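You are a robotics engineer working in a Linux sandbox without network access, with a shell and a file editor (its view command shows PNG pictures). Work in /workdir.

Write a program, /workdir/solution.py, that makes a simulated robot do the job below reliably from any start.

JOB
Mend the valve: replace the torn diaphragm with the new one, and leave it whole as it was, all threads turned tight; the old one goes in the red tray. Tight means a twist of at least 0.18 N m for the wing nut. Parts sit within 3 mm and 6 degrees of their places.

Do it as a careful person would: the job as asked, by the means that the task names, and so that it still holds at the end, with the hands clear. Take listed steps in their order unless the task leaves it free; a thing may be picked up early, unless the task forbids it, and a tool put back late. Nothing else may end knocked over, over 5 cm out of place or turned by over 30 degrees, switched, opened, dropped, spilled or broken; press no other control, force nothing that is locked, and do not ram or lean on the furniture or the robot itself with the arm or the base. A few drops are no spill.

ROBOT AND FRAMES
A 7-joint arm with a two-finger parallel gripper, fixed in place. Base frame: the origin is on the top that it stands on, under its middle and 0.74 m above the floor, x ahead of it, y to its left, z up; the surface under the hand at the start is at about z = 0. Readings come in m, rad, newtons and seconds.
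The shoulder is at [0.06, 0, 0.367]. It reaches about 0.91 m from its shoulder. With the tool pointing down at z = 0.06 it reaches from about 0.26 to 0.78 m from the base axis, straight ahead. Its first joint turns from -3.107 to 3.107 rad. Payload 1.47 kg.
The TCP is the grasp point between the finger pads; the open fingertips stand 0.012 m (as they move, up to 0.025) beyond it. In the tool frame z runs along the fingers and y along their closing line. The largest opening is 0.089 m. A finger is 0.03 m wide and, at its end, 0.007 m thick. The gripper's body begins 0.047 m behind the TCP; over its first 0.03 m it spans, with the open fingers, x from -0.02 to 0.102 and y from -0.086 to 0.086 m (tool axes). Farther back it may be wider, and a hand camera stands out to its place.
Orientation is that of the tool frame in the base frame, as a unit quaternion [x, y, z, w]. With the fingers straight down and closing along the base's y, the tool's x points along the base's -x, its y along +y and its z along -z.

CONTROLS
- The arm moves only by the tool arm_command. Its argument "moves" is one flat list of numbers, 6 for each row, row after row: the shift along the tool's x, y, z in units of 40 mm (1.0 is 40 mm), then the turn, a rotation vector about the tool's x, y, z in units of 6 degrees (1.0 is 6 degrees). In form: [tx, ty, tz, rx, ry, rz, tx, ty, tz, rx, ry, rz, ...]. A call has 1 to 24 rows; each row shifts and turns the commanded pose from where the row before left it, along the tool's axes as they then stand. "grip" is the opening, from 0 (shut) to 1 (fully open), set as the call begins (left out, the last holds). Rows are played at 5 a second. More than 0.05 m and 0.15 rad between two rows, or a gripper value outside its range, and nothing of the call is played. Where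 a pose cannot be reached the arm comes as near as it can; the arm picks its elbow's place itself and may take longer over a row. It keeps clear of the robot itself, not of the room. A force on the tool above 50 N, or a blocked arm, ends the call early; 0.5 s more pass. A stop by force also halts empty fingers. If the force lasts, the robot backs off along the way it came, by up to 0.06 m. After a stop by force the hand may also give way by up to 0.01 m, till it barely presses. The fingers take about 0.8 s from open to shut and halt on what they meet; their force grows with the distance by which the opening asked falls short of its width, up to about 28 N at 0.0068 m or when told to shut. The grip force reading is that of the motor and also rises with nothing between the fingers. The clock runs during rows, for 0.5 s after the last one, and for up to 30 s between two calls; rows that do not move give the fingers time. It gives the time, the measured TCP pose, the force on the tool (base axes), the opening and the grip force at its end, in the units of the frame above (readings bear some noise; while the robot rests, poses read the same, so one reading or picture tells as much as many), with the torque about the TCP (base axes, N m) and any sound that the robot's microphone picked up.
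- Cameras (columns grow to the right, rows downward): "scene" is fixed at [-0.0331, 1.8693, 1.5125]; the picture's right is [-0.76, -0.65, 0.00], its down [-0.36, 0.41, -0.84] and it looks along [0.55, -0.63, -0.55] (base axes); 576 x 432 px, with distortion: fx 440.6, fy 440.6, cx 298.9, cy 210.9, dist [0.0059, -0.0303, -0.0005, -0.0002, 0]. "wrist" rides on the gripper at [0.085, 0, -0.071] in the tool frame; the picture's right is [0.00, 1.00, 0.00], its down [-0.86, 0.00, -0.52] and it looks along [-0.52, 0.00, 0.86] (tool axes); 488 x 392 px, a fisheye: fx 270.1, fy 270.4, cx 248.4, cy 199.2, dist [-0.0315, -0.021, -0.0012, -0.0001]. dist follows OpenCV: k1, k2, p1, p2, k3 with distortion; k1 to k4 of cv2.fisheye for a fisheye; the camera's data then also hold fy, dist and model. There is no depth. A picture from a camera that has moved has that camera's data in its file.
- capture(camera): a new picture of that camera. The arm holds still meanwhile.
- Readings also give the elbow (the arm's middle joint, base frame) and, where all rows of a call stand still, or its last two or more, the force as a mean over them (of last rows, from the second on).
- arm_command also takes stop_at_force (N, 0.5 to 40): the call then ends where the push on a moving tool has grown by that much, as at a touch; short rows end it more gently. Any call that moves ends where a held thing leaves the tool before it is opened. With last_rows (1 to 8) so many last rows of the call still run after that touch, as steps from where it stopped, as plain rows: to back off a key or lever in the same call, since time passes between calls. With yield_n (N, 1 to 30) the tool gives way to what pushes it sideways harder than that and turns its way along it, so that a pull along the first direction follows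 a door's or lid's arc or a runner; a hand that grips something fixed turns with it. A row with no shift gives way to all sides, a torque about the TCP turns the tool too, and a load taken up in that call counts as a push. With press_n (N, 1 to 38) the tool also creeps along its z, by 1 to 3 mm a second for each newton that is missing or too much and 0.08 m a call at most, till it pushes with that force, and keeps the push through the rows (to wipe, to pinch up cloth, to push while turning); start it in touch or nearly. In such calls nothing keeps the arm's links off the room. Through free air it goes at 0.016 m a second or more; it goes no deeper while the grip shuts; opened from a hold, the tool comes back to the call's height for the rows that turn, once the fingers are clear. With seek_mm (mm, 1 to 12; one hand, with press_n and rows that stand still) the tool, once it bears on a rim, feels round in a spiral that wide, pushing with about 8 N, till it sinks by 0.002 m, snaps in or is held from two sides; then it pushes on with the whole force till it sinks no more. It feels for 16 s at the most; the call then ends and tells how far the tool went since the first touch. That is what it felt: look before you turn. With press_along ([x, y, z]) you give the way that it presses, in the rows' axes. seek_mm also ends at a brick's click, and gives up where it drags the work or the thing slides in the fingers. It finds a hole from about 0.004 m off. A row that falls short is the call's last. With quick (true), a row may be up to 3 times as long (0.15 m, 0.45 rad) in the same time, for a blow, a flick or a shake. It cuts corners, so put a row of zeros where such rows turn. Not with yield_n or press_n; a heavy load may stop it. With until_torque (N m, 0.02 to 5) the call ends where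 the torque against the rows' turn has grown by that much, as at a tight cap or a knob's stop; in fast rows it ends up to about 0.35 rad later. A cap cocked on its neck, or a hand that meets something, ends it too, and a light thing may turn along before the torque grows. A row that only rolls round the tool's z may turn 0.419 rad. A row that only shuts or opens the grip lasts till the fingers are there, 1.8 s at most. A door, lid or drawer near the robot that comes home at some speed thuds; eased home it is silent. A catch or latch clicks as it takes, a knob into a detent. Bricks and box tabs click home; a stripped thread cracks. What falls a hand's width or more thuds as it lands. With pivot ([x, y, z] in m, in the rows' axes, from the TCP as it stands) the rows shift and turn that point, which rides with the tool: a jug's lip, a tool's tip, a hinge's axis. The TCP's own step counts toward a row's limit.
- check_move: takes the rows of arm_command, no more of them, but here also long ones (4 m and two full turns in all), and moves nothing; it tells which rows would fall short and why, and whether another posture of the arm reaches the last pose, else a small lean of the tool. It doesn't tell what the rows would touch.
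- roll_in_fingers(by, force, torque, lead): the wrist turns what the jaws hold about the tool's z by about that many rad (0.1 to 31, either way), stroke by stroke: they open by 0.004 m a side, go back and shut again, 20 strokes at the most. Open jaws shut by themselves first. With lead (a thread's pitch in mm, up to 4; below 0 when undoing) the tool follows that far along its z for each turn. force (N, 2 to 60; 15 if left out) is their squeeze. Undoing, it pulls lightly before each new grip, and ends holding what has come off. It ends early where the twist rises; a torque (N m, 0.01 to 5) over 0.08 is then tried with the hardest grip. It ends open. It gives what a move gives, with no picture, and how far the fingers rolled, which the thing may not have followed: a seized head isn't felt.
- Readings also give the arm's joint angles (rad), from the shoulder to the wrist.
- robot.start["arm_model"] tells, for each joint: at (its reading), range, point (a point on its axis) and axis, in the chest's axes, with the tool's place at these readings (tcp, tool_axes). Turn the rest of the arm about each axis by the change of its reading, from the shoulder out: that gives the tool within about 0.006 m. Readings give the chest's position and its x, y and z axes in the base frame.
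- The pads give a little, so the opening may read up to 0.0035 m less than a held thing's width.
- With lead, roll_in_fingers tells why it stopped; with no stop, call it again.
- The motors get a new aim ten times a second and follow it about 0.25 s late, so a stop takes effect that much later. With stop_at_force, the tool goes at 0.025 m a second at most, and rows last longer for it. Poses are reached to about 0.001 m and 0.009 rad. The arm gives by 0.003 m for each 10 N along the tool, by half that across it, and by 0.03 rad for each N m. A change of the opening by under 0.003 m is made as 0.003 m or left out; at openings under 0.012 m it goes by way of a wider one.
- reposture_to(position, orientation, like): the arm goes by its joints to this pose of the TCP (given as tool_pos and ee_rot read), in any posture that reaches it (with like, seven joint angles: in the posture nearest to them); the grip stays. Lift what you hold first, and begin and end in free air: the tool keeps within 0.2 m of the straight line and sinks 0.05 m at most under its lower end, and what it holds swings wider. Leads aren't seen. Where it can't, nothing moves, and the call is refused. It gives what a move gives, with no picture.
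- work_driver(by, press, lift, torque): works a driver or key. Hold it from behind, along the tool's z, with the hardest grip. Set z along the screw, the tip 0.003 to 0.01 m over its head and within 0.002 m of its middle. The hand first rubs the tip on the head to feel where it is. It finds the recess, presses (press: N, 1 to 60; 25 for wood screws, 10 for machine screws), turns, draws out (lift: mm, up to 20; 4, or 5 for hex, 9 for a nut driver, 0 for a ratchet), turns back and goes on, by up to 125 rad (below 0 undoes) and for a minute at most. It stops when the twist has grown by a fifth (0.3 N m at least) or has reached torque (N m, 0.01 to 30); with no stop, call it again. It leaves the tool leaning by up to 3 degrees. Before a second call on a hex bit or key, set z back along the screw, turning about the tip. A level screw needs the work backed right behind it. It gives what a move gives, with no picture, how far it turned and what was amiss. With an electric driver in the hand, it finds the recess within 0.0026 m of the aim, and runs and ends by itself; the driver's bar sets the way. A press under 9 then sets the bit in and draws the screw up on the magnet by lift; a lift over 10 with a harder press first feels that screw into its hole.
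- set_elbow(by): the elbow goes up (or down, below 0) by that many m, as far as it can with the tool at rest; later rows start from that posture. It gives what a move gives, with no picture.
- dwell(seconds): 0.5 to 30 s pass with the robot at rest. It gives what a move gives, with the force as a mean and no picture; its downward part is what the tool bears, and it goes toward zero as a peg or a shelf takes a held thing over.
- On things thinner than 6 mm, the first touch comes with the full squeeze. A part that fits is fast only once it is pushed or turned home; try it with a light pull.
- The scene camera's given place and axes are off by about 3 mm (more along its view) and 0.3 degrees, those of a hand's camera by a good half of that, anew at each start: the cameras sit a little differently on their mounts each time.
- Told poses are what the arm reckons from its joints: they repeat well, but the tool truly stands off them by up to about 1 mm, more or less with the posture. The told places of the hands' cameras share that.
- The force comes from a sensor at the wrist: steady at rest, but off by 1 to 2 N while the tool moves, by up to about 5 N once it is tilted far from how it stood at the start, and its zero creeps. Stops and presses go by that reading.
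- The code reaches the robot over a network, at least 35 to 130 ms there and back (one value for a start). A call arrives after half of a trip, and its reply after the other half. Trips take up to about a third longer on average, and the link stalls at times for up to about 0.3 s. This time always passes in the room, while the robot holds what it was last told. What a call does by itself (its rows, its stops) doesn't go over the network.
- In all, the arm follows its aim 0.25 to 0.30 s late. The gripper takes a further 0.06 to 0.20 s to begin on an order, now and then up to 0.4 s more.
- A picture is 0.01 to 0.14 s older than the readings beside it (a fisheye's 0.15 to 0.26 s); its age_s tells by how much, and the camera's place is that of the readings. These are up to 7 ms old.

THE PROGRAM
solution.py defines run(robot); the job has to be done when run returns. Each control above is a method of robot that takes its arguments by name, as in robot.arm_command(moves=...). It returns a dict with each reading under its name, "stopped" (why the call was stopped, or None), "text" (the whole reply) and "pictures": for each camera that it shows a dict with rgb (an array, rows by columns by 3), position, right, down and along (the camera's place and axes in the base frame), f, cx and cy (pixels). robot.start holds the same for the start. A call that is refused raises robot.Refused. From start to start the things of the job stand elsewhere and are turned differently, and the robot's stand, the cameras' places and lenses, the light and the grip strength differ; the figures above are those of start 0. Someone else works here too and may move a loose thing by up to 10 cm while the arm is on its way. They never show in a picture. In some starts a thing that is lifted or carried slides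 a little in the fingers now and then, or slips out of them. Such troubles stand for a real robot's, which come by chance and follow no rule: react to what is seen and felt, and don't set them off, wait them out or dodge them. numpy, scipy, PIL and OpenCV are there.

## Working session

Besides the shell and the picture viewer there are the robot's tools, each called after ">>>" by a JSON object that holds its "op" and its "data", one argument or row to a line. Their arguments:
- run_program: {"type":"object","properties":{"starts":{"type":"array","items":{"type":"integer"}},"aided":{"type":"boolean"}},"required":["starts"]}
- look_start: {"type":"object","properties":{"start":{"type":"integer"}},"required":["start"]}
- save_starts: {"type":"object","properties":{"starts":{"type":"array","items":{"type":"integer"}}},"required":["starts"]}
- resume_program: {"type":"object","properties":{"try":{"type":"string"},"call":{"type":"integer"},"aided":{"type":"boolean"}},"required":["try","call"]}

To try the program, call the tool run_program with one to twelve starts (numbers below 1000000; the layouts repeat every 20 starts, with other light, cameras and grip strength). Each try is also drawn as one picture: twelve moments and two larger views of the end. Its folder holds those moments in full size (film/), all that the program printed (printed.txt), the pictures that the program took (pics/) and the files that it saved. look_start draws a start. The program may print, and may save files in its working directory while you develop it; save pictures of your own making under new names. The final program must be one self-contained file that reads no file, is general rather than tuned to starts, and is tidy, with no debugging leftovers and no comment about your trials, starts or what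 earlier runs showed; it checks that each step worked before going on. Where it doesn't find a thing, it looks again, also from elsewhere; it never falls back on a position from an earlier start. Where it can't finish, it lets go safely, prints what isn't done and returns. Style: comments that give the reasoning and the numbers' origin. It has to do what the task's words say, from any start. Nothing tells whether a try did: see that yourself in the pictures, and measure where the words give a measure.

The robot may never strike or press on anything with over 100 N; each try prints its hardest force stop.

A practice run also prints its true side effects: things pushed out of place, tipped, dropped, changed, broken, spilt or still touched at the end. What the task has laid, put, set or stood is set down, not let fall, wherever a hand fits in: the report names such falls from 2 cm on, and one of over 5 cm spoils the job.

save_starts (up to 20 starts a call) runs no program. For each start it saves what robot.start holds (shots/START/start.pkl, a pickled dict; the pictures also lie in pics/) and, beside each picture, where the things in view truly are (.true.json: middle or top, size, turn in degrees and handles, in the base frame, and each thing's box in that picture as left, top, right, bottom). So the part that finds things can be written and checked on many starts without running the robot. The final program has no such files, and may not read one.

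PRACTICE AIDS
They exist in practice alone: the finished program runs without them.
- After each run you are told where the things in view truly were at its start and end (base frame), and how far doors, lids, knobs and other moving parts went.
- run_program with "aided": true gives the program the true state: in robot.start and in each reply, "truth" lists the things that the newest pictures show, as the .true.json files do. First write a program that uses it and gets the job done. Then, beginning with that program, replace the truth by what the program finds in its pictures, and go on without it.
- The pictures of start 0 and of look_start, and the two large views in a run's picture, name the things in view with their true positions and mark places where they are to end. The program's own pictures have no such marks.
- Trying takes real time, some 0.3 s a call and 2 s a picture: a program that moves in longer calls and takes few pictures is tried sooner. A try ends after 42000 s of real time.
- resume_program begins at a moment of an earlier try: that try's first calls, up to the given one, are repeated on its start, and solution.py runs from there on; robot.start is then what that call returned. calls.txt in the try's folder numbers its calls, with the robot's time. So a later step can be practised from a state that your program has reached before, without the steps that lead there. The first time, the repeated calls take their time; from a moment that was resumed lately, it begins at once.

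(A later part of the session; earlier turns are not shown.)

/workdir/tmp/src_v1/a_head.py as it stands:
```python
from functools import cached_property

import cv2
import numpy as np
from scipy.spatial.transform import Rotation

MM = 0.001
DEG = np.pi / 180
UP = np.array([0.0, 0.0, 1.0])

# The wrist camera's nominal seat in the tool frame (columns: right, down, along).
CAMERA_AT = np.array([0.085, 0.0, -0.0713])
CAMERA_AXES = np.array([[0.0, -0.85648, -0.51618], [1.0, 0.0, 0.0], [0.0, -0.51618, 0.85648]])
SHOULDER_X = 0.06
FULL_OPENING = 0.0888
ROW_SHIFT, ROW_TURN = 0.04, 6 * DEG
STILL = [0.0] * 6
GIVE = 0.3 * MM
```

```bash
cd /workdir; cat src/a_head.py src/b_vision.py
```

```text
from collections import Counter
from functools import cached_property, lru_cache
from itertools import islice

import cv2
import numpy as np
from scipy.spatial.transform import Rotation

MM = 0.001
DEG = np.pi / 180
UP = np.array([0.0, 0.0, 1.0])

# The wrist camera's nominal seat in the tool frame (columns: right, down, along).
CAMERA_AT = np.array([0.085, 0.0, -0.0713])
CAMERA_AXES = np.array([[0.0, -0.85648, -0.51618], [1.0, 0.0, 0.0], [0.0, -0.51618, 0.85648]])
SHOULDER_X = 0.06
FULL_OPENING = 0.0888
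ROW_SHIFT, ROW_TURN = 0.04, 6 * DEG
STILL = [0.0] * 6
GIVE = 0.3 * MM


# --------------------------------------------------------------------------
# Geometry
# --------------------------------------------------------------------------

def about_z(angle):
    c, s = np.cos(angle), np.sin(angle)
    return np.array([[c, -s, 0.0], [s, c, 0.0], [0.0, 0.0, 1.0]])


def about_x(angle):
    return Rotation.from_rotvec([angle, 0, 0]).as_matrix()


def wrap(angle, period=2 * np.pi):
    return (angle + period / 2) % period - period / 2


def unit(v):
    return v / np.maximum(np.linalg.norm(v, axis=-1, keepdims=True), 1e-12)


def dotted(start, end, spacing):
    """Points along a line, each with the line's direction."""
    count = max(2, int(np.linalg.norm(end - start) / spacing))
    points = start + np.outer((np.arange(count) + 0.5) / count, end - start)
    return np.hstack([points, np.tile(unit(end - start), (count, 1))])


@lru_cache(maxsize=None)
def fixed_edges(section, half, spacing):
    """The edges of a solid that don't depend on where it is seen from."""
    if isinstance(section, tuple):
        low, high = (np.array([[*corner, z] for corner in section]) for z in (-half, half))
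        lines = [*zip(low, high), *zip(low, np.roll(low, 1, 0)), *zip(high, np.roll(high, 1, 0))]
        return np.vstack([dotted(start, end, spacing) for start, end in lines])
    angle = np.linspace(0, 2 * np.pi, max(12, int(2 * np.pi * section / spacing)), endpoint=False)
    c, s, zero = np.cos(angle), np.sin(angle), 0 * angle
    return np.vstack([np.column_stack([section * c, section * s, zero + z, -s, c, zero]) for z in (-half, half)])


@lru_cache(maxsize=None)
def side_faces(section):
    """Outward normals and distances of the sides of an anticlockwise polygon."""
    corners = np.array(section)
    normals = unit((np.roll(corners, -1, 0) - corners)[:, ::-1] * [1, -1])
    return normals, (normals * corners).sum(1)


class Solid:
    """A cylinder or convex prism that runs from -half to half along its own z, placed in some frame (m).
    Its section is a radius, or a tuple of corners."""

    def __init__(self, section, half, middle, axes=np.eye(3)):
        self.section, self.half, self.middle, self.axes = section, half, np.array(middle, float), axes
        self.is_round = not isinstance(section, tuple)

    def moved(self, turn, shift):
        return Solid(self.section, self.half, turn @ self.middle + shift, turn @ self.axes)

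    def outline(self, eye, spacing):
        """Points on the edges that may show from the eye, with their tangents."""
        edges = [fixed_edges(self.section, self.half, round(spacing, 4))]
        if self.is_round:
            eye = (eye - self.middle) @ self.axes
            spread = np.arccos(min(1.0, self.section / max(np.hypot(eye[0], eye[1]), 1e-9)))
            for side in np.arctan2(eye[1], eye[0]) + np.array([-spread, spread]):
                top = np.array([self.section * np.cos(side), self.section * np.sin(side), self.half])
                edges.append(dotted(top * [1, 1, -1], top, spacing))
        edges = np.vstack(edges)
        return edges[:, :3] @ self.axes.T + self.middle, edges[:, 3:] @ self.axes.T

    def entry(self, eye, rays, grow=0.0):
        """At what multiple of each ray from the eye the solid begins; inf where it is missed."""
        eye, rays = (eye - self.middle) @ self.axes, rays @ self.axes
        closing, room = np.outer(rays[:, 2], [1, -1]), self.half + grow - eye[2] * np.array([1, -1])
        if not self.is_round:
            normals, distances = side_faces(self.section)
            closing = np.hstack([closing, rays[:, :2] @ normals.T])
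            room = np.r_[room, distances + grow - normals @ eye[:2]]
        crossing = room / np.where(closing == 0, 1e-12, closing)
        near, far = np.where(closing < 0, crossing, -np.inf).max(1), np.where(closing < 0, np.inf, crossing).min(1)
        if self.is_round:
            a, b = (rays[:, :2] ** 2).sum(1) + 1e-18, rays[:, :2] @ eye[:2]
            square = b * b - a * (eye[:2] @ eye[:2] - (self.section + grow) ** 2)
            root = np.sqrt(np.maximum(square, 0.0))
            near, far = np.where(square > 0, np.maximum(near, (-b - root) / a), np.inf), np.minimum(far, (root - b) / a)
        return np.where((near < far) & (far > 0), near, np.inf)

    def contains(self, points, grow=0.0):
        local = (points - self.middle) @ self.axes
        if self.is_round:
            beyond = np.hypot(local[:, 0], local[:, 1]) - self.section
        else:
            normals, distances = side_faces(self.section)
            beyond = (local[:, :2] @ normals.T - distances).max(1)
        return np.maximum(beyond, np.abs(local[:, 2]) - self.half) < grow


# A solid with these axes runs along y, and its section is given in x and z.
ALONG_Y = np.array([[1.0, 0, 0], [0, 0, -1], [0, 1, 0]])


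def box(x0, x1, y0, y1, z0, z1):
    """A box between the given faces (mm)."""
    x, y, z = np.abs([x1 - x0, y1 - y0, z1 - z0]) * MM / 2
    return Solid(((x, y), (-x, y), (-x, -y), (x, -y)), z, np.array([x0 + x1, y0 + y1, z0 + z1]) * MM / 2)


def post(diameter, z0, z1, x=0.0):
    """An upright cylinder (mm)."""
    return Solid(diameter * MM / 2, (z1 - z0) * MM / 2, np.array([x, 0, (z0 + z1) / 2]) * MM)


def pipe(diameter, y0, y1, z):
    """A cylinder that lies along y (mm)."""
    return Solid(diameter * MM / 2, abs(y1 - y0) * MM / 2, np.array([0, (y0 + y1) / 2, z]) * MM, ALONG_Y)


def plate(corners, thickness):
    """An upright plate with these corners in x and z (mm)."""
    return Solid(tuple((x * MM, z * MM) for x, z in corners), thickness * MM / 2, np.zeros(3), ALONG_Y)


def skin(solids, spacing=2 * MM):
    """Points along all the solids' edges, and along some sides of the round ones."""
    eyes = np.array([[1.0, 1.0, 1.0], [1.0, -1.0, -1.0], [-1.0, 1.0, -1.0]])
    return np.vstack([solid.outline(solid.middle + eye, spacing)[0]
                      for solid in solids for eye in (eyes if solid.is_round else eyes[:1])])


def placed(solids, turn, shift):
    return [solid.moved(turn, shift) for solid in solids]


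def tip_depth(gap):
    """How far the fingertips stand beyond the TCP; found by touching the bench at these openings."""
    return np.interp(gap, np.array([0, 13, 27, 40, 53, 70, 89]) * MM,
                     np.array([24.5, 25, 25, 24.1, 22.4, 18.6, 12.2]) * MM)


def finger_boxes(gap):
    """Faces of both fingers in the tool frame (mm): the 30 x 7 mm ends, and the wider linkage behind them."""
    tip, inner = tip_depth(gap) / MM, gap / MM / 2
    sections = [(15, 7, tip - 17, tip), (15, 13, tip - 42, tip - 17), (20, 45, tip - 90, tip - 42)]
    return [(-half, half, *sorted([side * inner, side * (inner + thickness)]), back, front)
            for half, thickness, back, front in sections for side in (-1, 1)]


def hand_boxes(gap):
    """The fingers, the gripper's body, and the camera and wrist with a margin for what is wider farther back."""
    return np.array([*finger_boxes(gap), (-20, 102, -86, 86, -77, -47), (-45, 110, -88, 88, -260, -77)]) * MM


@lru_cache(maxsize=64)
def hand_points(gap, spacing=12 * MM):
    """Points that fill the hand."""
    grids = [np.meshgrid(*(np.linspace(low, high, int((high - low) / spacing) + 2) for low, high in faces.reshape(3, 2)))
             for faces in hand_boxes(gap)]
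    return np.vstack([np.stack(grid, -1).reshape(-1, 3) for grid in grids])


# --------------------------------------------------------------------------
# Pictures
# --------------------------------------------------------------------------

def direction_of(normals):
    return np.rint(np.arctan2(normals[:, 1], normals[:, 0]) / np.pi * 8).astype(int) % 8


class View:
    """A wrist picture, with the camera's place corrected by the calibration of its mount."""

    def __init__(self, picture, gap, mount):
        self.picture, self.gap = picture, gap
        told = np.column_stack([picture['right'], picture['down'], picture['along']])
        # The camera's axes are told to four decimals, so they also give the best tool pose.
        self.tool_axes = Rotation.from_matrix(told @ CAMERA_AXES.T).as_matrix()
        self.tool = np.array(picture['position']) - self.tool_axes @ CAMERA_AT
        self.hand = placed([box(*faces) for faces in finger_boxes(gap)], self.tool_axes, self.tool)
        self.remount(mount)
        self.rgb = cv2.GaussianBlur(picture['rgb'].astype(np.float32), (0, 0), 0.7)

    def remount(self, mount):
        """mount: the camera's shift and rotation vector from its nominal seat, in tool axes."""
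        self.eye = self.tool + self.tool_axes @ (CAMERA_AT + mount[:3])
        self.axes = self.tool_axes @ Rotation.from_rotvec(mount[3:6]).as_matrix() @ CAMERA_AXES

    def project(self, points):
        lens = self.picture
        local = (points - self.eye) @ self.axes
        off = np.maximum(np.hypot(local[..., 0], local[..., 1]), 1e-12)
        angle = np.minimum(np.arctan2(off, local[..., 2]), 1.4)
        scale = angle * np.polyval([*lens['dist'][3::-1], 1.0], angle ** 2) / off
        return np.stack([lens['cx'] + lens['f'] * scale * local[..., 0],
                         lens['cy'] + lens['fy'] * scale * local[..., 1]], -1)

    def rays(self, pixels):
        lens = self.picture
        flat = (np.asarray(pixels, float) - [lens['cx'], lens['cy']]) / [lens['f'], lens['fy']]
        bent = np.maximum(np.linalg.norm(flat, axis=-1, keepdims=True), 1e-12)
        angle = bent
        for _ in range(6):
            angle = bent / np.polyval([*lens['dist'][3::-1], 1.0], np.minimum(angle, 1.4) ** 2)
        return np.concatenate([flat / bent * np.sin(angle), np.cos(angle)], -1) @ self.axes.T

    def on_level(self, pixels, z):
        rays = self.rays(pixels)
        return self.eye + rays * (z - self.eye[2]) / np.minimum(rays[..., 2:], -1e-6)

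    def shows(self, points, fingers=2 * MM):
        """Which points lie in the picture, clear of its dark corners, the hand's body and the fingers."""
        pixels = self.project(points)
        height, width = self.rgb.shape[:2]
        clear = (pixels > 6).all(1) & (pixels[:, 0] < width - 6) & (pixels[:, 1] < height - 50)
        clear &= np.linalg.norm(pixels - [width / 2, height / 2], axis=1) < 0.51 * width
        for solid in self.hand:
            clear &= solid.entry(self.eye, points - self.eye, fingers) > 1
        return clear

    def sample(self, pixels, image=None):
        image = self.rgb if image is None else image
        flat = np.asarray(pixels, np.float32).reshape(-1, 2)
        # cv2.remap wants a map of fewer than 32767 rows and columns.
        padded = np.zeros((-(-max(len(flat), 1) // 1024) * 1024, 2), np.float32)
        padded[:len(flat)] = flat
        values = cv2.remap(image, padded.reshape(-1, 1024, 2), None, cv2.INTER_LINEAR,
                           borderMode=cv2.BORDER_REPLICATE)
        return values.reshape(len(padded), -1)[:len(flat)].reshape(*np.shape(pixels)[:-1], -1)

    def edges(self, solids, others=(), spacing=1.5 * MM, fingers=2 * MM):
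        """The solids' visible edge points, and the edges' normals in the picture."""
        parts = [solid.outline(self.eye, spacing) for solid in solids]
        points, tangents = np.vstack([p[0] for p in parts]), np.vstack([p[1] for p in parts])
        seen = self.shows(points, fingers)
        for solid in [*solids, *others]:
            seen &= solid.entry(self.eye, points - self.eye, -0.05 * MM) > 1
        along = unit(self.project(points + 0.1 * MM * tangents) - self.project(points))
        return points[seen], along[seen, ::-1] * [1, -1]

    def snap_to_edges(self, points, normals, reach):
        """Where the picture's edge crosses each normal, within reach (px), and how sure that is."""
        steps = np.arange(-reach - 1.0, reach + 1.01, 0.5)
        start = self.project(points)
        line = start[:, None] + steps[None, :, None] * normals[:, None]
        side = normals[:, None, ::-1] * [1, -1]
        colour = sum(self.sample(line + k * side) for k in (-1, 0, 1)) / 3
        # The root of the grey level evens out edges in light and in shade.
        colour = np.sqrt(colour + 8)
        slope = np.linalg.norm(colour[:, 2:] - colour[:, :-2], axis=2)
        before, middle, after = slope[:, :-2], slope[:, 1:-1], slope[:, 2:]
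        steps = steps[2:-2]
        merit = np.where((middle >= before) & (middle > after), middle, 0.0)
        merit = np.sqrt(merit) * np.exp(-0.5 * (steps / (0.7 * reach)) ** 2)
        best = (np.arange(len(points)), merit.argmax(1))
        curve = np.minimum(before[best] - 2 * middle[best] + after[best], -1e-6)
        shift = steps[best[1]] + 0.5 * np.clip(0.5 * (before[best] - after[best]) / curve, -0.5, 0.5)
        sure = np.where(merit[best] > 0, np.clip((middle[best] - 0.15) / 0.6, 0, 1), 0.0)
        return start + shift[:, None] * normals, sure

    def edge_maps(self, known):
        """For eight directions of the normal, how surely such an edge passes near each pixel,
        leaving out the edges that the known solids account for."""
        colour = np.sqrt(self.rgb + 8)
        dx, dy = (cv2.Sobel(colour, cv2.CV_32F, *order) / 8 for order in ((1, 0), (0, 1)))
        slopes = [np.linalg.norm(dx * np.cos(a) + dy * np.sin(a), axis=2) for a in np.arange(8) * np.pi / 8]
        maps = [np.clip((slopes[k] - slopes[k - 4] - 0.1) / 0.45, 0, 1).astype(np.float32) for k in range(8)]
        if known:
            points, normals = self.edges(known, spacing=MM)
            for pixel, kind in zip(np.rint(self.project(points)).astype(int).tolist(), direction_of(normals)):
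                for k in (kind - 1, kind, kind - 7):
                    cv2.circle(maps[k], pixel, 2, 0.0, -1)
        return np.array([cv2.GaussianBlur(m, (0, 0), 0.8) for m in maps])

    @cached_property
    def tints(self):
        """Log red, green and blue against the bench's wood, which takes out the light's strength and cast."""
        logs = np.log(self.rgb + 6)
        red, green, blue = np.moveaxis(logs, 2, 0)
        woody = (abs(red - green - 0.3) < 0.17) & (abs(green - blue - 0.33) < 0.22)
        woody[:, :100] = woody[:, -100:] = woody[-130:] = False
        return logs - (np.median(logs[woody], axis=0) if woody.sum() > 500 else np.log([150, 115, 85])).astype(np.float32)

    def painted(self, paint):
        """Mask of the pixels that have one of the PAINTS."""
        return PAINTS[paint](*np.moveaxis(self.tints, 2, 0)).astype(np.float32)

    def plan(self, paint, points):
        """Which of the points show, in that paint."""
        return (self.sample(self.project(points), self.painted(paint))[:, 0] > 0.5) & self.shows(points)


# Limits lie halfway between each colour's tint and that of the nearest other colour in the scene.
PAINTS = {
    'wood': lambda r, g, b: (abs(r - g) < 0.08) & (abs(b - g) < 0.10) & (g < 0.24) & (g > -0.9),
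    'red': lambda r, g, b: r - g > 0.4,
    'yellow': lambda r, g, b: (g - b > 0.18) & (g - r > -0.1) & (g - r < 0.3) & (g > -0.6),
    'green': lambda r, g, b: (g - r > 0.55) & (g - b > -0.25),
    'blue': lambda r, g, b: (b - r > 0.62) & (b - g > 0.38),
}


def confirmed(views, solids, others=(), fingers=2 * MM):
    """For each visible edge point in each view, how surely the picture has an edge within about a pixel."""
    marks = [np.zeros(0)]
    for view in views:
        points, normals = view.edges(solids, others, fingers=fingers)
        if len(points):
            found, sure = view.snap_to_edges(points, normals, 2.0)
            marks.append(sure * np.exp(-0.5 * ((found - view.project(points)) ** 2).sum(1)))
    return np.concatenate(marks)


def agreement(views, solids, others=(), fingers=2 * MM):
    """The share of the solids' visible edges that the pictures confirm; a few points alone prove little."""
    marks = confirmed(views, solids, others, fingers)
    return float(marks.sum() / max(len(marks), 30))


# Twists (shift, rotation vector) that a fitted model may make.
SHIFTS = np.eye(6)[:2]
SHIFTS_AND_YAW = np.eye(6)[[0, 1, 5]]
ANY_TWIST = np.eye(6)


def fit_edges(views, solids, position, axes, others=(), freedom=SHIFTS_AND_YAW, reaches=(5, 3, 2, 2), mount=None):
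    """Move a model until its edges lie on those in the pictures; returns its position and axes.

    Each round looks for the edges within one of the reaches (px). If a mount is given, the
    camera's seat is fitted as well, in place."""
    size = np.linalg.norm(skin(solids, 6 * MM), axis=1).max()
    twists = freedom * np.repeat([MM, MM / size], 3)
    seats = np.diag([MM] * 3 + [3 * MM] * 3) if mount is not None else np.zeros((0, 6))
    for reach in reaches:
        misses, slopes, weights = [], [], []
        for view in views:
            points, normals = view.edges(placed(solids, axes, position), others, max(MM, size / 40))
            if not len(points):
                continue
            found, sure = view.snap_to_edges(points, normals, reach)
            pixels = view.project(points)
            moved = [view.project(points + t[:3] + np.cross(t[3:], points - position)) for t in twists]
            for seat in seats:
                view.remount(mount + seat)
                moved.append(view.project(points))
            misses.append(((found - pixels) * normals).sum(1))
            slopes.append(np.column_stack([((m - pixels) * normals).sum(1) for m in moved]))
            weights.append(sure)
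        if not misses:
            break
        miss, slope, sure = np.concatenate(misses), np.vstack(slopes), np.concatenate(weights)
        step, tether = np.zeros(slope.shape[1]), np.zeros(slope.shape[1])
        if mount is not None:
            tether[len(twists):] = mount / np.diag(seats)
        # Edges that belong to something else are weighted down; the seat is tied to its nominal place.
        stiffness = np.r_[np.full(len(twists), 0.3), np.full(len(seats), 4.0)]
        for _ in range(5):
            weight = sure / (1 + ((miss - slope @ step) / (0.3 * reach)) ** 2)
            step = np.linalg.solve(slope.T @ (slope * weight[:, None]) + np.diag(stiffness),
                                   slope.T @ (weight * miss) - stiffness * tether)
        twist = step[:len(twists)] @ twists
        position, axes = position + twist[:3], Rotation.from_rotvec(twist[3:]).as_matrix() @ axes
        if mount is not None:
            mount += step[len(twists):] @ seats
            for view in views:
                view.remount(mount)
    return position, axes


TILE = 48 * MM


def tiles_round(middle, radius):
    """Middles of the square tiles that cover a level disc."""
    steps = np.arange(-round(radius / TILE), round(radius / TILE) + 1) * TILE
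    return [middle + [x, y, 0] for x in steps for y in steps if np.hypot(x, y) < radius + TILE / 2]


def likely_poses(views, solids, guesses, known, count):
    """Slide a model over the tile round each guessed pose, in steps of 2 mm; returns the poses that meet
    the most edges. Within a tile the model looks alike, so its outline is worked out only once."""
    spacing = np.linalg.norm(skin(solids, 6 * MM), axis=1).max() / 10
    steps = np.linspace(-TILE / 2, TILE / 2, 25)
    shifts = np.stack(np.meshgrid(steps, steps, [0.0]), -1).reshape(-1, 3)
    probes = np.eye(3)[:2] * TILE / 3
    edge_maps, poses = [view.edge_maps(known) for view in views], []
    for position, axes in guesses:
        shape, support, total = placed(solids, axes, position), np.zeros(len(shifts)), 10 * len(views)
        for view, maps in zip(views, edge_maps):
            points, normals = view.edges(shape, spacing=spacing, fingers=-5 * MM)
            slopes = np.array([view.project(points + p) - view.project(points - p) for p in probes]) / (2 * TILE / 3)
            u, v = np.moveaxis(np.rint(view.project(points) + np.tensordot(shifts[:, :2], slopes, 1)).astype(int), 2, 0)
            support += maps[direction_of(normals), v.clip(0, maps.shape[1] - 1), u.clip(0, maps.shape[2] - 1)].sum(1)
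            total += len(points)
        poses.append((support.max() / total, position + shifts[support.argmax()], axes))
    # One busy spot must not take all the places.
    chosen = []
    for _, position, axes in sorted(poses, key=lambda pose: -pose[0]):
        if len(chosen) < count and sum(np.linalg.norm(position - other) < 15 * MM for other, _ in chosen) < 6:
            chosen.append((position, axes))
    return chosen
```

```bash
cd /workdir; cat src/c_arm.py src/d_parts.py
```

```text
# --------------------------------------------------------------------------
# The arm
# --------------------------------------------------------------------------

class Trouble(Exception):
    """A step that did not work."""


def leaned(axes, lean):
    """Tool axes turned about the closing line; a lean above 0 tips the fingers towards the camera's side."""
    return axes @ Rotation.from_rotvec([0, lean, 0]).as_matrix()


def pointing_down(yaw, lean=0.0):
    """Tool axes with the camera's side towards yaw."""
    return leaned(about_z(yaw) @ np.diag([1.0, -1.0, -1.0]), lean)


def yaw_of(axes):
    return np.arctan2(axes[1, 0], axes[0, 0])


def angle_between(axes, other):
    return Rotation.from_matrix(axes.T @ other).magnitude()


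def bearing(point):
    """Direction of a point from the shoulder."""
    return np.arctan2(point[1], point[0] - SHOULDER_X)


def reach_of(point):
    return np.hypot(point[..., 0] - SHOULDER_X, point[..., 1])


def roll_of(position, axes):
    """How far the last joint is from the middle of its range of +-175 degrees."""
    return wrap(yaw_of(axes) - bearing(position))


def at_height(point, z):
    return np.array([point[0], point[1], z], float)


def level_distance(point, other):
    return np.hypot(point[..., 0] - other[0], point[..., 1] - other[1])


def poses_between(start, start_axes, end, end_axes, step, turn):
    """Poses along a straight line, both ends included, rolling the way that keeps the last joint in its range."""
    roll = bearing(end) + roll_of(end, end_axes) - bearing(start) - roll_of(start, start_axes)
    tilt = Rotation.from_matrix((about_z(roll) @ start_axes).T @ end_axes).as_rotvec()
    count = max(1, int(np.ceil(max(np.linalg.norm(end - start) / step, (abs(roll) + np.linalg.norm(tilt)) / turn))))
    return [(start + (end - start) * t, about_z(roll * t) @ start_axes @ Rotation.from_rotvec(tilt * t).as_matrix())
            for t in np.linspace(0, 1, count + 1)]


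def rows_through(poses, step, turn):
    stages = [poses[0]] + [pose for a, b in zip(poses, poses[1:]) for pose in poses_between(*a, *b, step, turn)[1:]]
    return [[*(a.T @ (end - start) / ROW_SHIFT), *(Rotation.from_matrix(a.T @ b).as_rotvec() / ROW_TURN)]
            for (start, a), (end, b) in zip(stages, stages[1:])]


class Arm:
    """Turns poses in the base frame into rows. Rows count from the commanded pose, which the
    robot doesn't tell, so it is tracked here and pulled towards the measured one in free air."""

    def __init__(self, robot):
        self.robot, self.now = robot, robot.start
        self.aim, self.aim_axes = self.position, self.axes
        self.mount = np.zeros(6)
        self.sounds = ''

    @property
    def position(self):
        return np.array(self.now['tool_pos'], float)

    @property
    def axes(self):
        return Rotation.from_quat(self.now['ee_rot']).as_matrix()

    @property
    def force(self):
        return np.array(self.now.get('mean force', self.now['force']), float)

    @property
    def twist(self):
        """The torque about the vertical; above 0 it resists a clockwise turn."""
        return self.now['moment'][2]

    @property
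    def gap(self):
        return self.now['finger_gap']

    def call(self, control, **arguments):
        try:
            reply = getattr(self.robot, control)(**arguments)
        except self.robot.Refused as refusal:
            raise Trouble(f'the robot refused a call: {refusal}')
        self.sounds += str(reply.get('heard', ''))
        return reply

    def play(self, rows, opening=None, **options):
        if opening is not None:
            options['grip'] = float(np.clip(opening / FULL_OPENING, 0, 1))
        self.now = self.call('arm_command', moves=np.ravel(rows).tolist(), **options)
        return self.now['stopped']

    def rest(self, rows=3, opening=None):
        """Stand still, to let the fingers move or to get the force as a mean."""
        self.play([STILL] * rows, opening)
        return self.force

    def resync(self):
        self.aim, self.aim_axes = self.position, self.axes

    def press(self, force, rows=2, **options):
        """Push down with that force. The commanded pose ends deeper than the tool by what the arm gives."""
        self.play([STILL] * rows, press_n=force, **options)
        self.resync()
        self.aim[2] -= self.now['force'][2] * GIVE

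    def move(self, position, axes=None, via=(), step=30 * MM, turn=0.14, free=True, after=0, **options):
        """Go in straight lines, then stand still for so many rows. Returns why the robot stopped short, or None."""
        position = np.array(position, float)
        axes = self.aim_axes if axes is None else axes
        start, start_axes = self.aim, self.aim_axes
        rows = rows_through([(start, start_axes), *via, (position, axes)], step, turn) + [STILL] * after
        self.aim, self.aim_axes = position, axes
        for part in np.array_split(np.array(rows, float), -(-len(rows) // 24)):
            stopped = self.play(part, **options)
            if stopped:
                # After a touch the commanded pose lies on the row's line, as far as the tool got.
                way = unit(position - start)
                self.aim = start + way * (way @ (self.position - start))
                if via or 'line' not in stopped or angle_between(axes, start_axes) > 0.02:
                    self.resync()
                return stopped
        if free:
            # Poses scatter by up to 1 mm and 0.009 rad; more than that is a drift of the tracked pose.
            miss = self.position - self.aim
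            twist = Rotation.from_matrix(self.aim_axes.T @ self.axes).as_rotvec()
            self.aim = self.aim + miss * (1.0 if np.linalg.norm(miss) > 1.8 * MM else 0.3)
            self.aim_axes = self.aim_axes @ Rotation.from_rotvec(
                twist * (1.0 if np.linalg.norm(twist) > 0.012 else 0.3)).as_matrix()
        return None

    def settle(self, position, axes, within):
        """Step on until the measured place is that near, sideways, to the wanted one."""
        for _ in range(4):
            if level_distance(self.position, position) < within and abs(self.position[2] - position[2]) < 0.8 * MM:
                break
            self.aim = self.aim + 0.6 * (self.position - self.aim)
            self.move(position, axes, free=False, after=1)

    def reaches(self, *poses):
        """Whether straight lines through these poses are in reach from here."""
        rows = rows_through([(self.aim, self.aim_axes), *poses], step=0.15, turn=0.8)
        return 'every row is in reach' in self.call('check_move', moves=np.ravel(rows).tolist())['text']

    def reposture(self, position, axes):
        """Go by the joints into the elbow-up posture, in which the arm's plane is upright."""
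        self.now = self.call('reposture_to', position=position.tolist(),
                             orientation=Rotation.from_matrix(axes).as_quat().tolist(),
                             like=[float(bearing(position)), 0.2, 0.0, 2.2, 0.0, 0.7, -float(roll_of(position, axes))])
        self.aim, self.aim_axes = position, axes

    def look(self):
        self.now = {**self.now, **self.call('capture', camera='wrist')}
        return View(self.now['pictures']['wrist'], self.gap, self.mount)


# --------------------------------------------------------------------------
# The valve and its parts (mm; sizes fitted to pictures of them from many sides)
# --------------------------------------------------------------------------

STUD_X = 43.0
PITCH = 0.8 * MM
TRAY_FLOOR = 4 * MM

# x runs from stud to stud; the thin port and the coil's terminals point to -y.
VALVE_BODY = [
    box(-75, 75, -55, 55, 0, 13.6), post(43, 13.6, 45), box(-53.5, 53.5, -10.5, 10.5, 13.6, 23),
    pipe(14.7, -15, -50.2, 28), pipe(26, 15, 49.2, 29),
    *(post(11, 23, 69, x) for x in (-STUD_X, STUD_X)), *(post(4.6, 69, 85, x) for x in (-STUD_X, STUD_X))]


class Pinch:
    """A way to hold a part (mm): its width there, the line on which the pads then bear, the direction
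    in which the fingers close (None: any way across its z), and the gap that they read, if less."""

    def __init__(self, width, start, end, across=None, gap=None):
        self.width, self.gap, self.across = width * MM, (gap or width) * MM, across
        count = int(np.linalg.norm(np.subtract(end, start))) + 1
        self.line = np.linspace(start, end, count) * MM

    def matches(self, gap):
        """Whether the fingers read as they should in this hold; how far rubber gives depends on the grip's strength."""
        if self.gap < self.width:
            return self.gap / 2 < gap < self.width
        return abs(gap - self.gap) < 1.6 * MM


def across_z(width, z0, z1, across=None, gap=None):
    return Pinch(width, (0, 0, z0), (0, 0, z1), across, gap)


class Part:
    """A loose part, and what is known of it. Its z is 0 at its foot; bores count as solids, for their rims.

    pinches: the first is the usual one, with the fingertips at tips above the foot.
    seat: the height of its foot on the valve. It begins to engage at entry above that, and
        stops short of it by proud until it is screwed or pressed home.
    period: the turn about z after which it looks the same, 0 for a round part.
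    rests: the tilts and spins in which it can lie, besides standing (degrees).
    reversible: it is the same either way up.
    where: 'valve' (in its seat), 'hand', 'loose' (seen lying or standing) or 'lost'."""

    def __init__(self, name, solids, pinches, tips, seat, entry, rests, proud=0.0, period=0, reversible=False,
                 paint=None, x=0.0, yaw=0):
        self.name, self.solids, self.pinches, self.paint = name, solids, pinches, paint
        self.tips, self.entry, self.proud = tips * MM, entry * MM, proud * MM
        self.period, self.reversible, self.is_nut = period * DEG, reversible, x != 0
        self.seat, self.seat_yaw = np.array([x, 0, seat]) * MM, yaw * DEG
        self.rests = [np.eye(3)] + [about_x(tilt * DEG) @ about_z(spin * DEG) for tilt, spin in rests]
        self.skin = skin(solids)
        self.radius, self.height = np.hypot(*self.skin[:, :2].T).max(), self.skin[:, 2].max() + self.skin[:, 2].min()
        self.core = 0.6 * self.skin + 0.2 * self.height * UP
        self.where, self.position, self.axes = 'valve', None, np.eye(3)
        self.spot = self.hold = None
        self.rise = 0.0           # of a nut along its stud
        self.put = None           # where the hand last let it go: 'bench', 'tray' or 'valve'
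        self.fastened = False
        self.failed_grips = []    # its place and the tool's axes at each
        self.missed_at = []       # places where a close look did not show it

    @property
    def shape(self):
        return placed(self.solids, self.axes, self.position)

    @property
    def middle(self):
        return self.position + self.axes[:, 2] * self.height / 2

    @property
    def upright(self):
        return self.axes[2, 2] > np.cos(4 * DEG)

    def resting(self, point, axes):
        """The pose in which it lies with these axes on a level through the point, its middle over the point."""
        drop = 0.0 if axes[2, 2] > 0.9999 else (self.skin @ axes[2]).min()
        return point - at_height(axes[:, 2] * self.height / 2, drop), axes

    def attitudes(self, rests, step=12 * DEG):
        """Each of the rests at each turn about the vertical that makes a difference."""
        return [about_z(yaw) @ rest for rest in rests
                for yaw in np.arange(0, max(self.period if abs(rest[2, 2]) > 0.99 else 2 * np.pi, step) - 0.01, step)]

    def lay(self, position, axes):
        """Note that it lies loose in this pose; of the two poses of a reversible part, take the upright one."""
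        if self.reversible and axes[2, 2] < 0:
            position, axes = position + axes[:, 2] * self.height, axes @ about_x(np.pi)
        self.where, self.position, self.axes = 'loose', position, axes


def make_parts():
    """The parts in the order in which they come off; then the spare."""
    x, y = np.eye(3)[:2]
    pins = [box(20.7, 26.7, side * 3.2, side * 4.8, 13, 17.5) for side in (-1, 1)]
    coil = [post(33.6, 1, 29), post(15.5, 1, 29), box(14, 20.7, -7.5, 7.5, 8.5, 21.5), *pins]
    wing = plate([(5.2, 2.3), (11.8, 5.4), (13.8, 12.4), (13.1, 15), (8.7, 16), (5, 9.1)], 2.5)
    nut = dict(solids=[post(11.5, 0, 8.5), post(4.8, 0, 8.5), wing, wing.moved(about_z(np.pi), np.zeros(3))],
               pinches=[across_z(12, 1, 8, y), across_z(28, 10, 14, x)],
               tips=2, seat=75, entry=10, proud=4.6, rests=[(90, 0), (121, 0), (180, 0)], period=180)
    bracket = [box(-55, 55, -17, 17, 0, 5.6), post(15.6, 0, 5.6), post(5.5, 0, 5.6, -STUD_X), post(5.5, 0, 5.6, STUD_X)]
    # The rubber stem gives so far that the fingers read 8 mm.
    diaphragm = dict(pinches=[across_z(15, 6, 17, gap=8)], tips=8, seat=45, entry=5, rests=[(110, 0), (180, 0)])
    return [
        Part('cap', [post(23.7, 0, 11.5), post(15.5, 0, 8)], [across_z(24, 1, 11)],
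             tips=1.5, seat=106, entry=7, proud=1.2, rests=[(90, 0), (180, 0)], paint='yellow'),
        Part('coil', coil, [across_z(33.8, 2, 28, y), across_z(33.8, 2, 28)], tips=18, seat=75, entry=38,
             rests=[(90, spin) for spin in range(-40, 91, 26)], period=360, reversible=True, paint='green', yaw=-90),
        Part('first wing nut', **nut, x=STUD_X),
        Part('second wing nut', **nut, x=-STUD_X),
        Part('bracket', bracket, [Pinch(33.8, (-15, 0, 3), (15, 0, 3), y)],
             tips=0.8, seat=69, entry=44, rests=[(25, 0), (90, 0)], period=180, reversible=True),
        Part('bonnet', [post(41.4, 0, 23.8), post(35, 0, 15), post(14.6, 23.8, 67.2)],
             [across_z(14.8, 26, 66), across_z(42, 2, 22)], tips=42, seat=45, entry=40, rests=[(107, 0)]),
        Part('plunger', [post(7.6, 0.5, 29.5)], [across_z(8, 1, 29)],
             tips=15, seat=55, entry=8, rests=[(90, 0)], reversible=True),
        Part('torn diaphragm', [post(24.8, 0, 3.6), post(14.6, 3.6, 12), post(14.6, 12, 18), post(8.3, 10, 18)],
             **diaphragm),
        Part('new diaphragm', [post(25, 0, 2.2), post(14.6, 2.2, 17.2), post(8.5, 10, 17.2)], **diaphragm,
             paint='blue')]
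```

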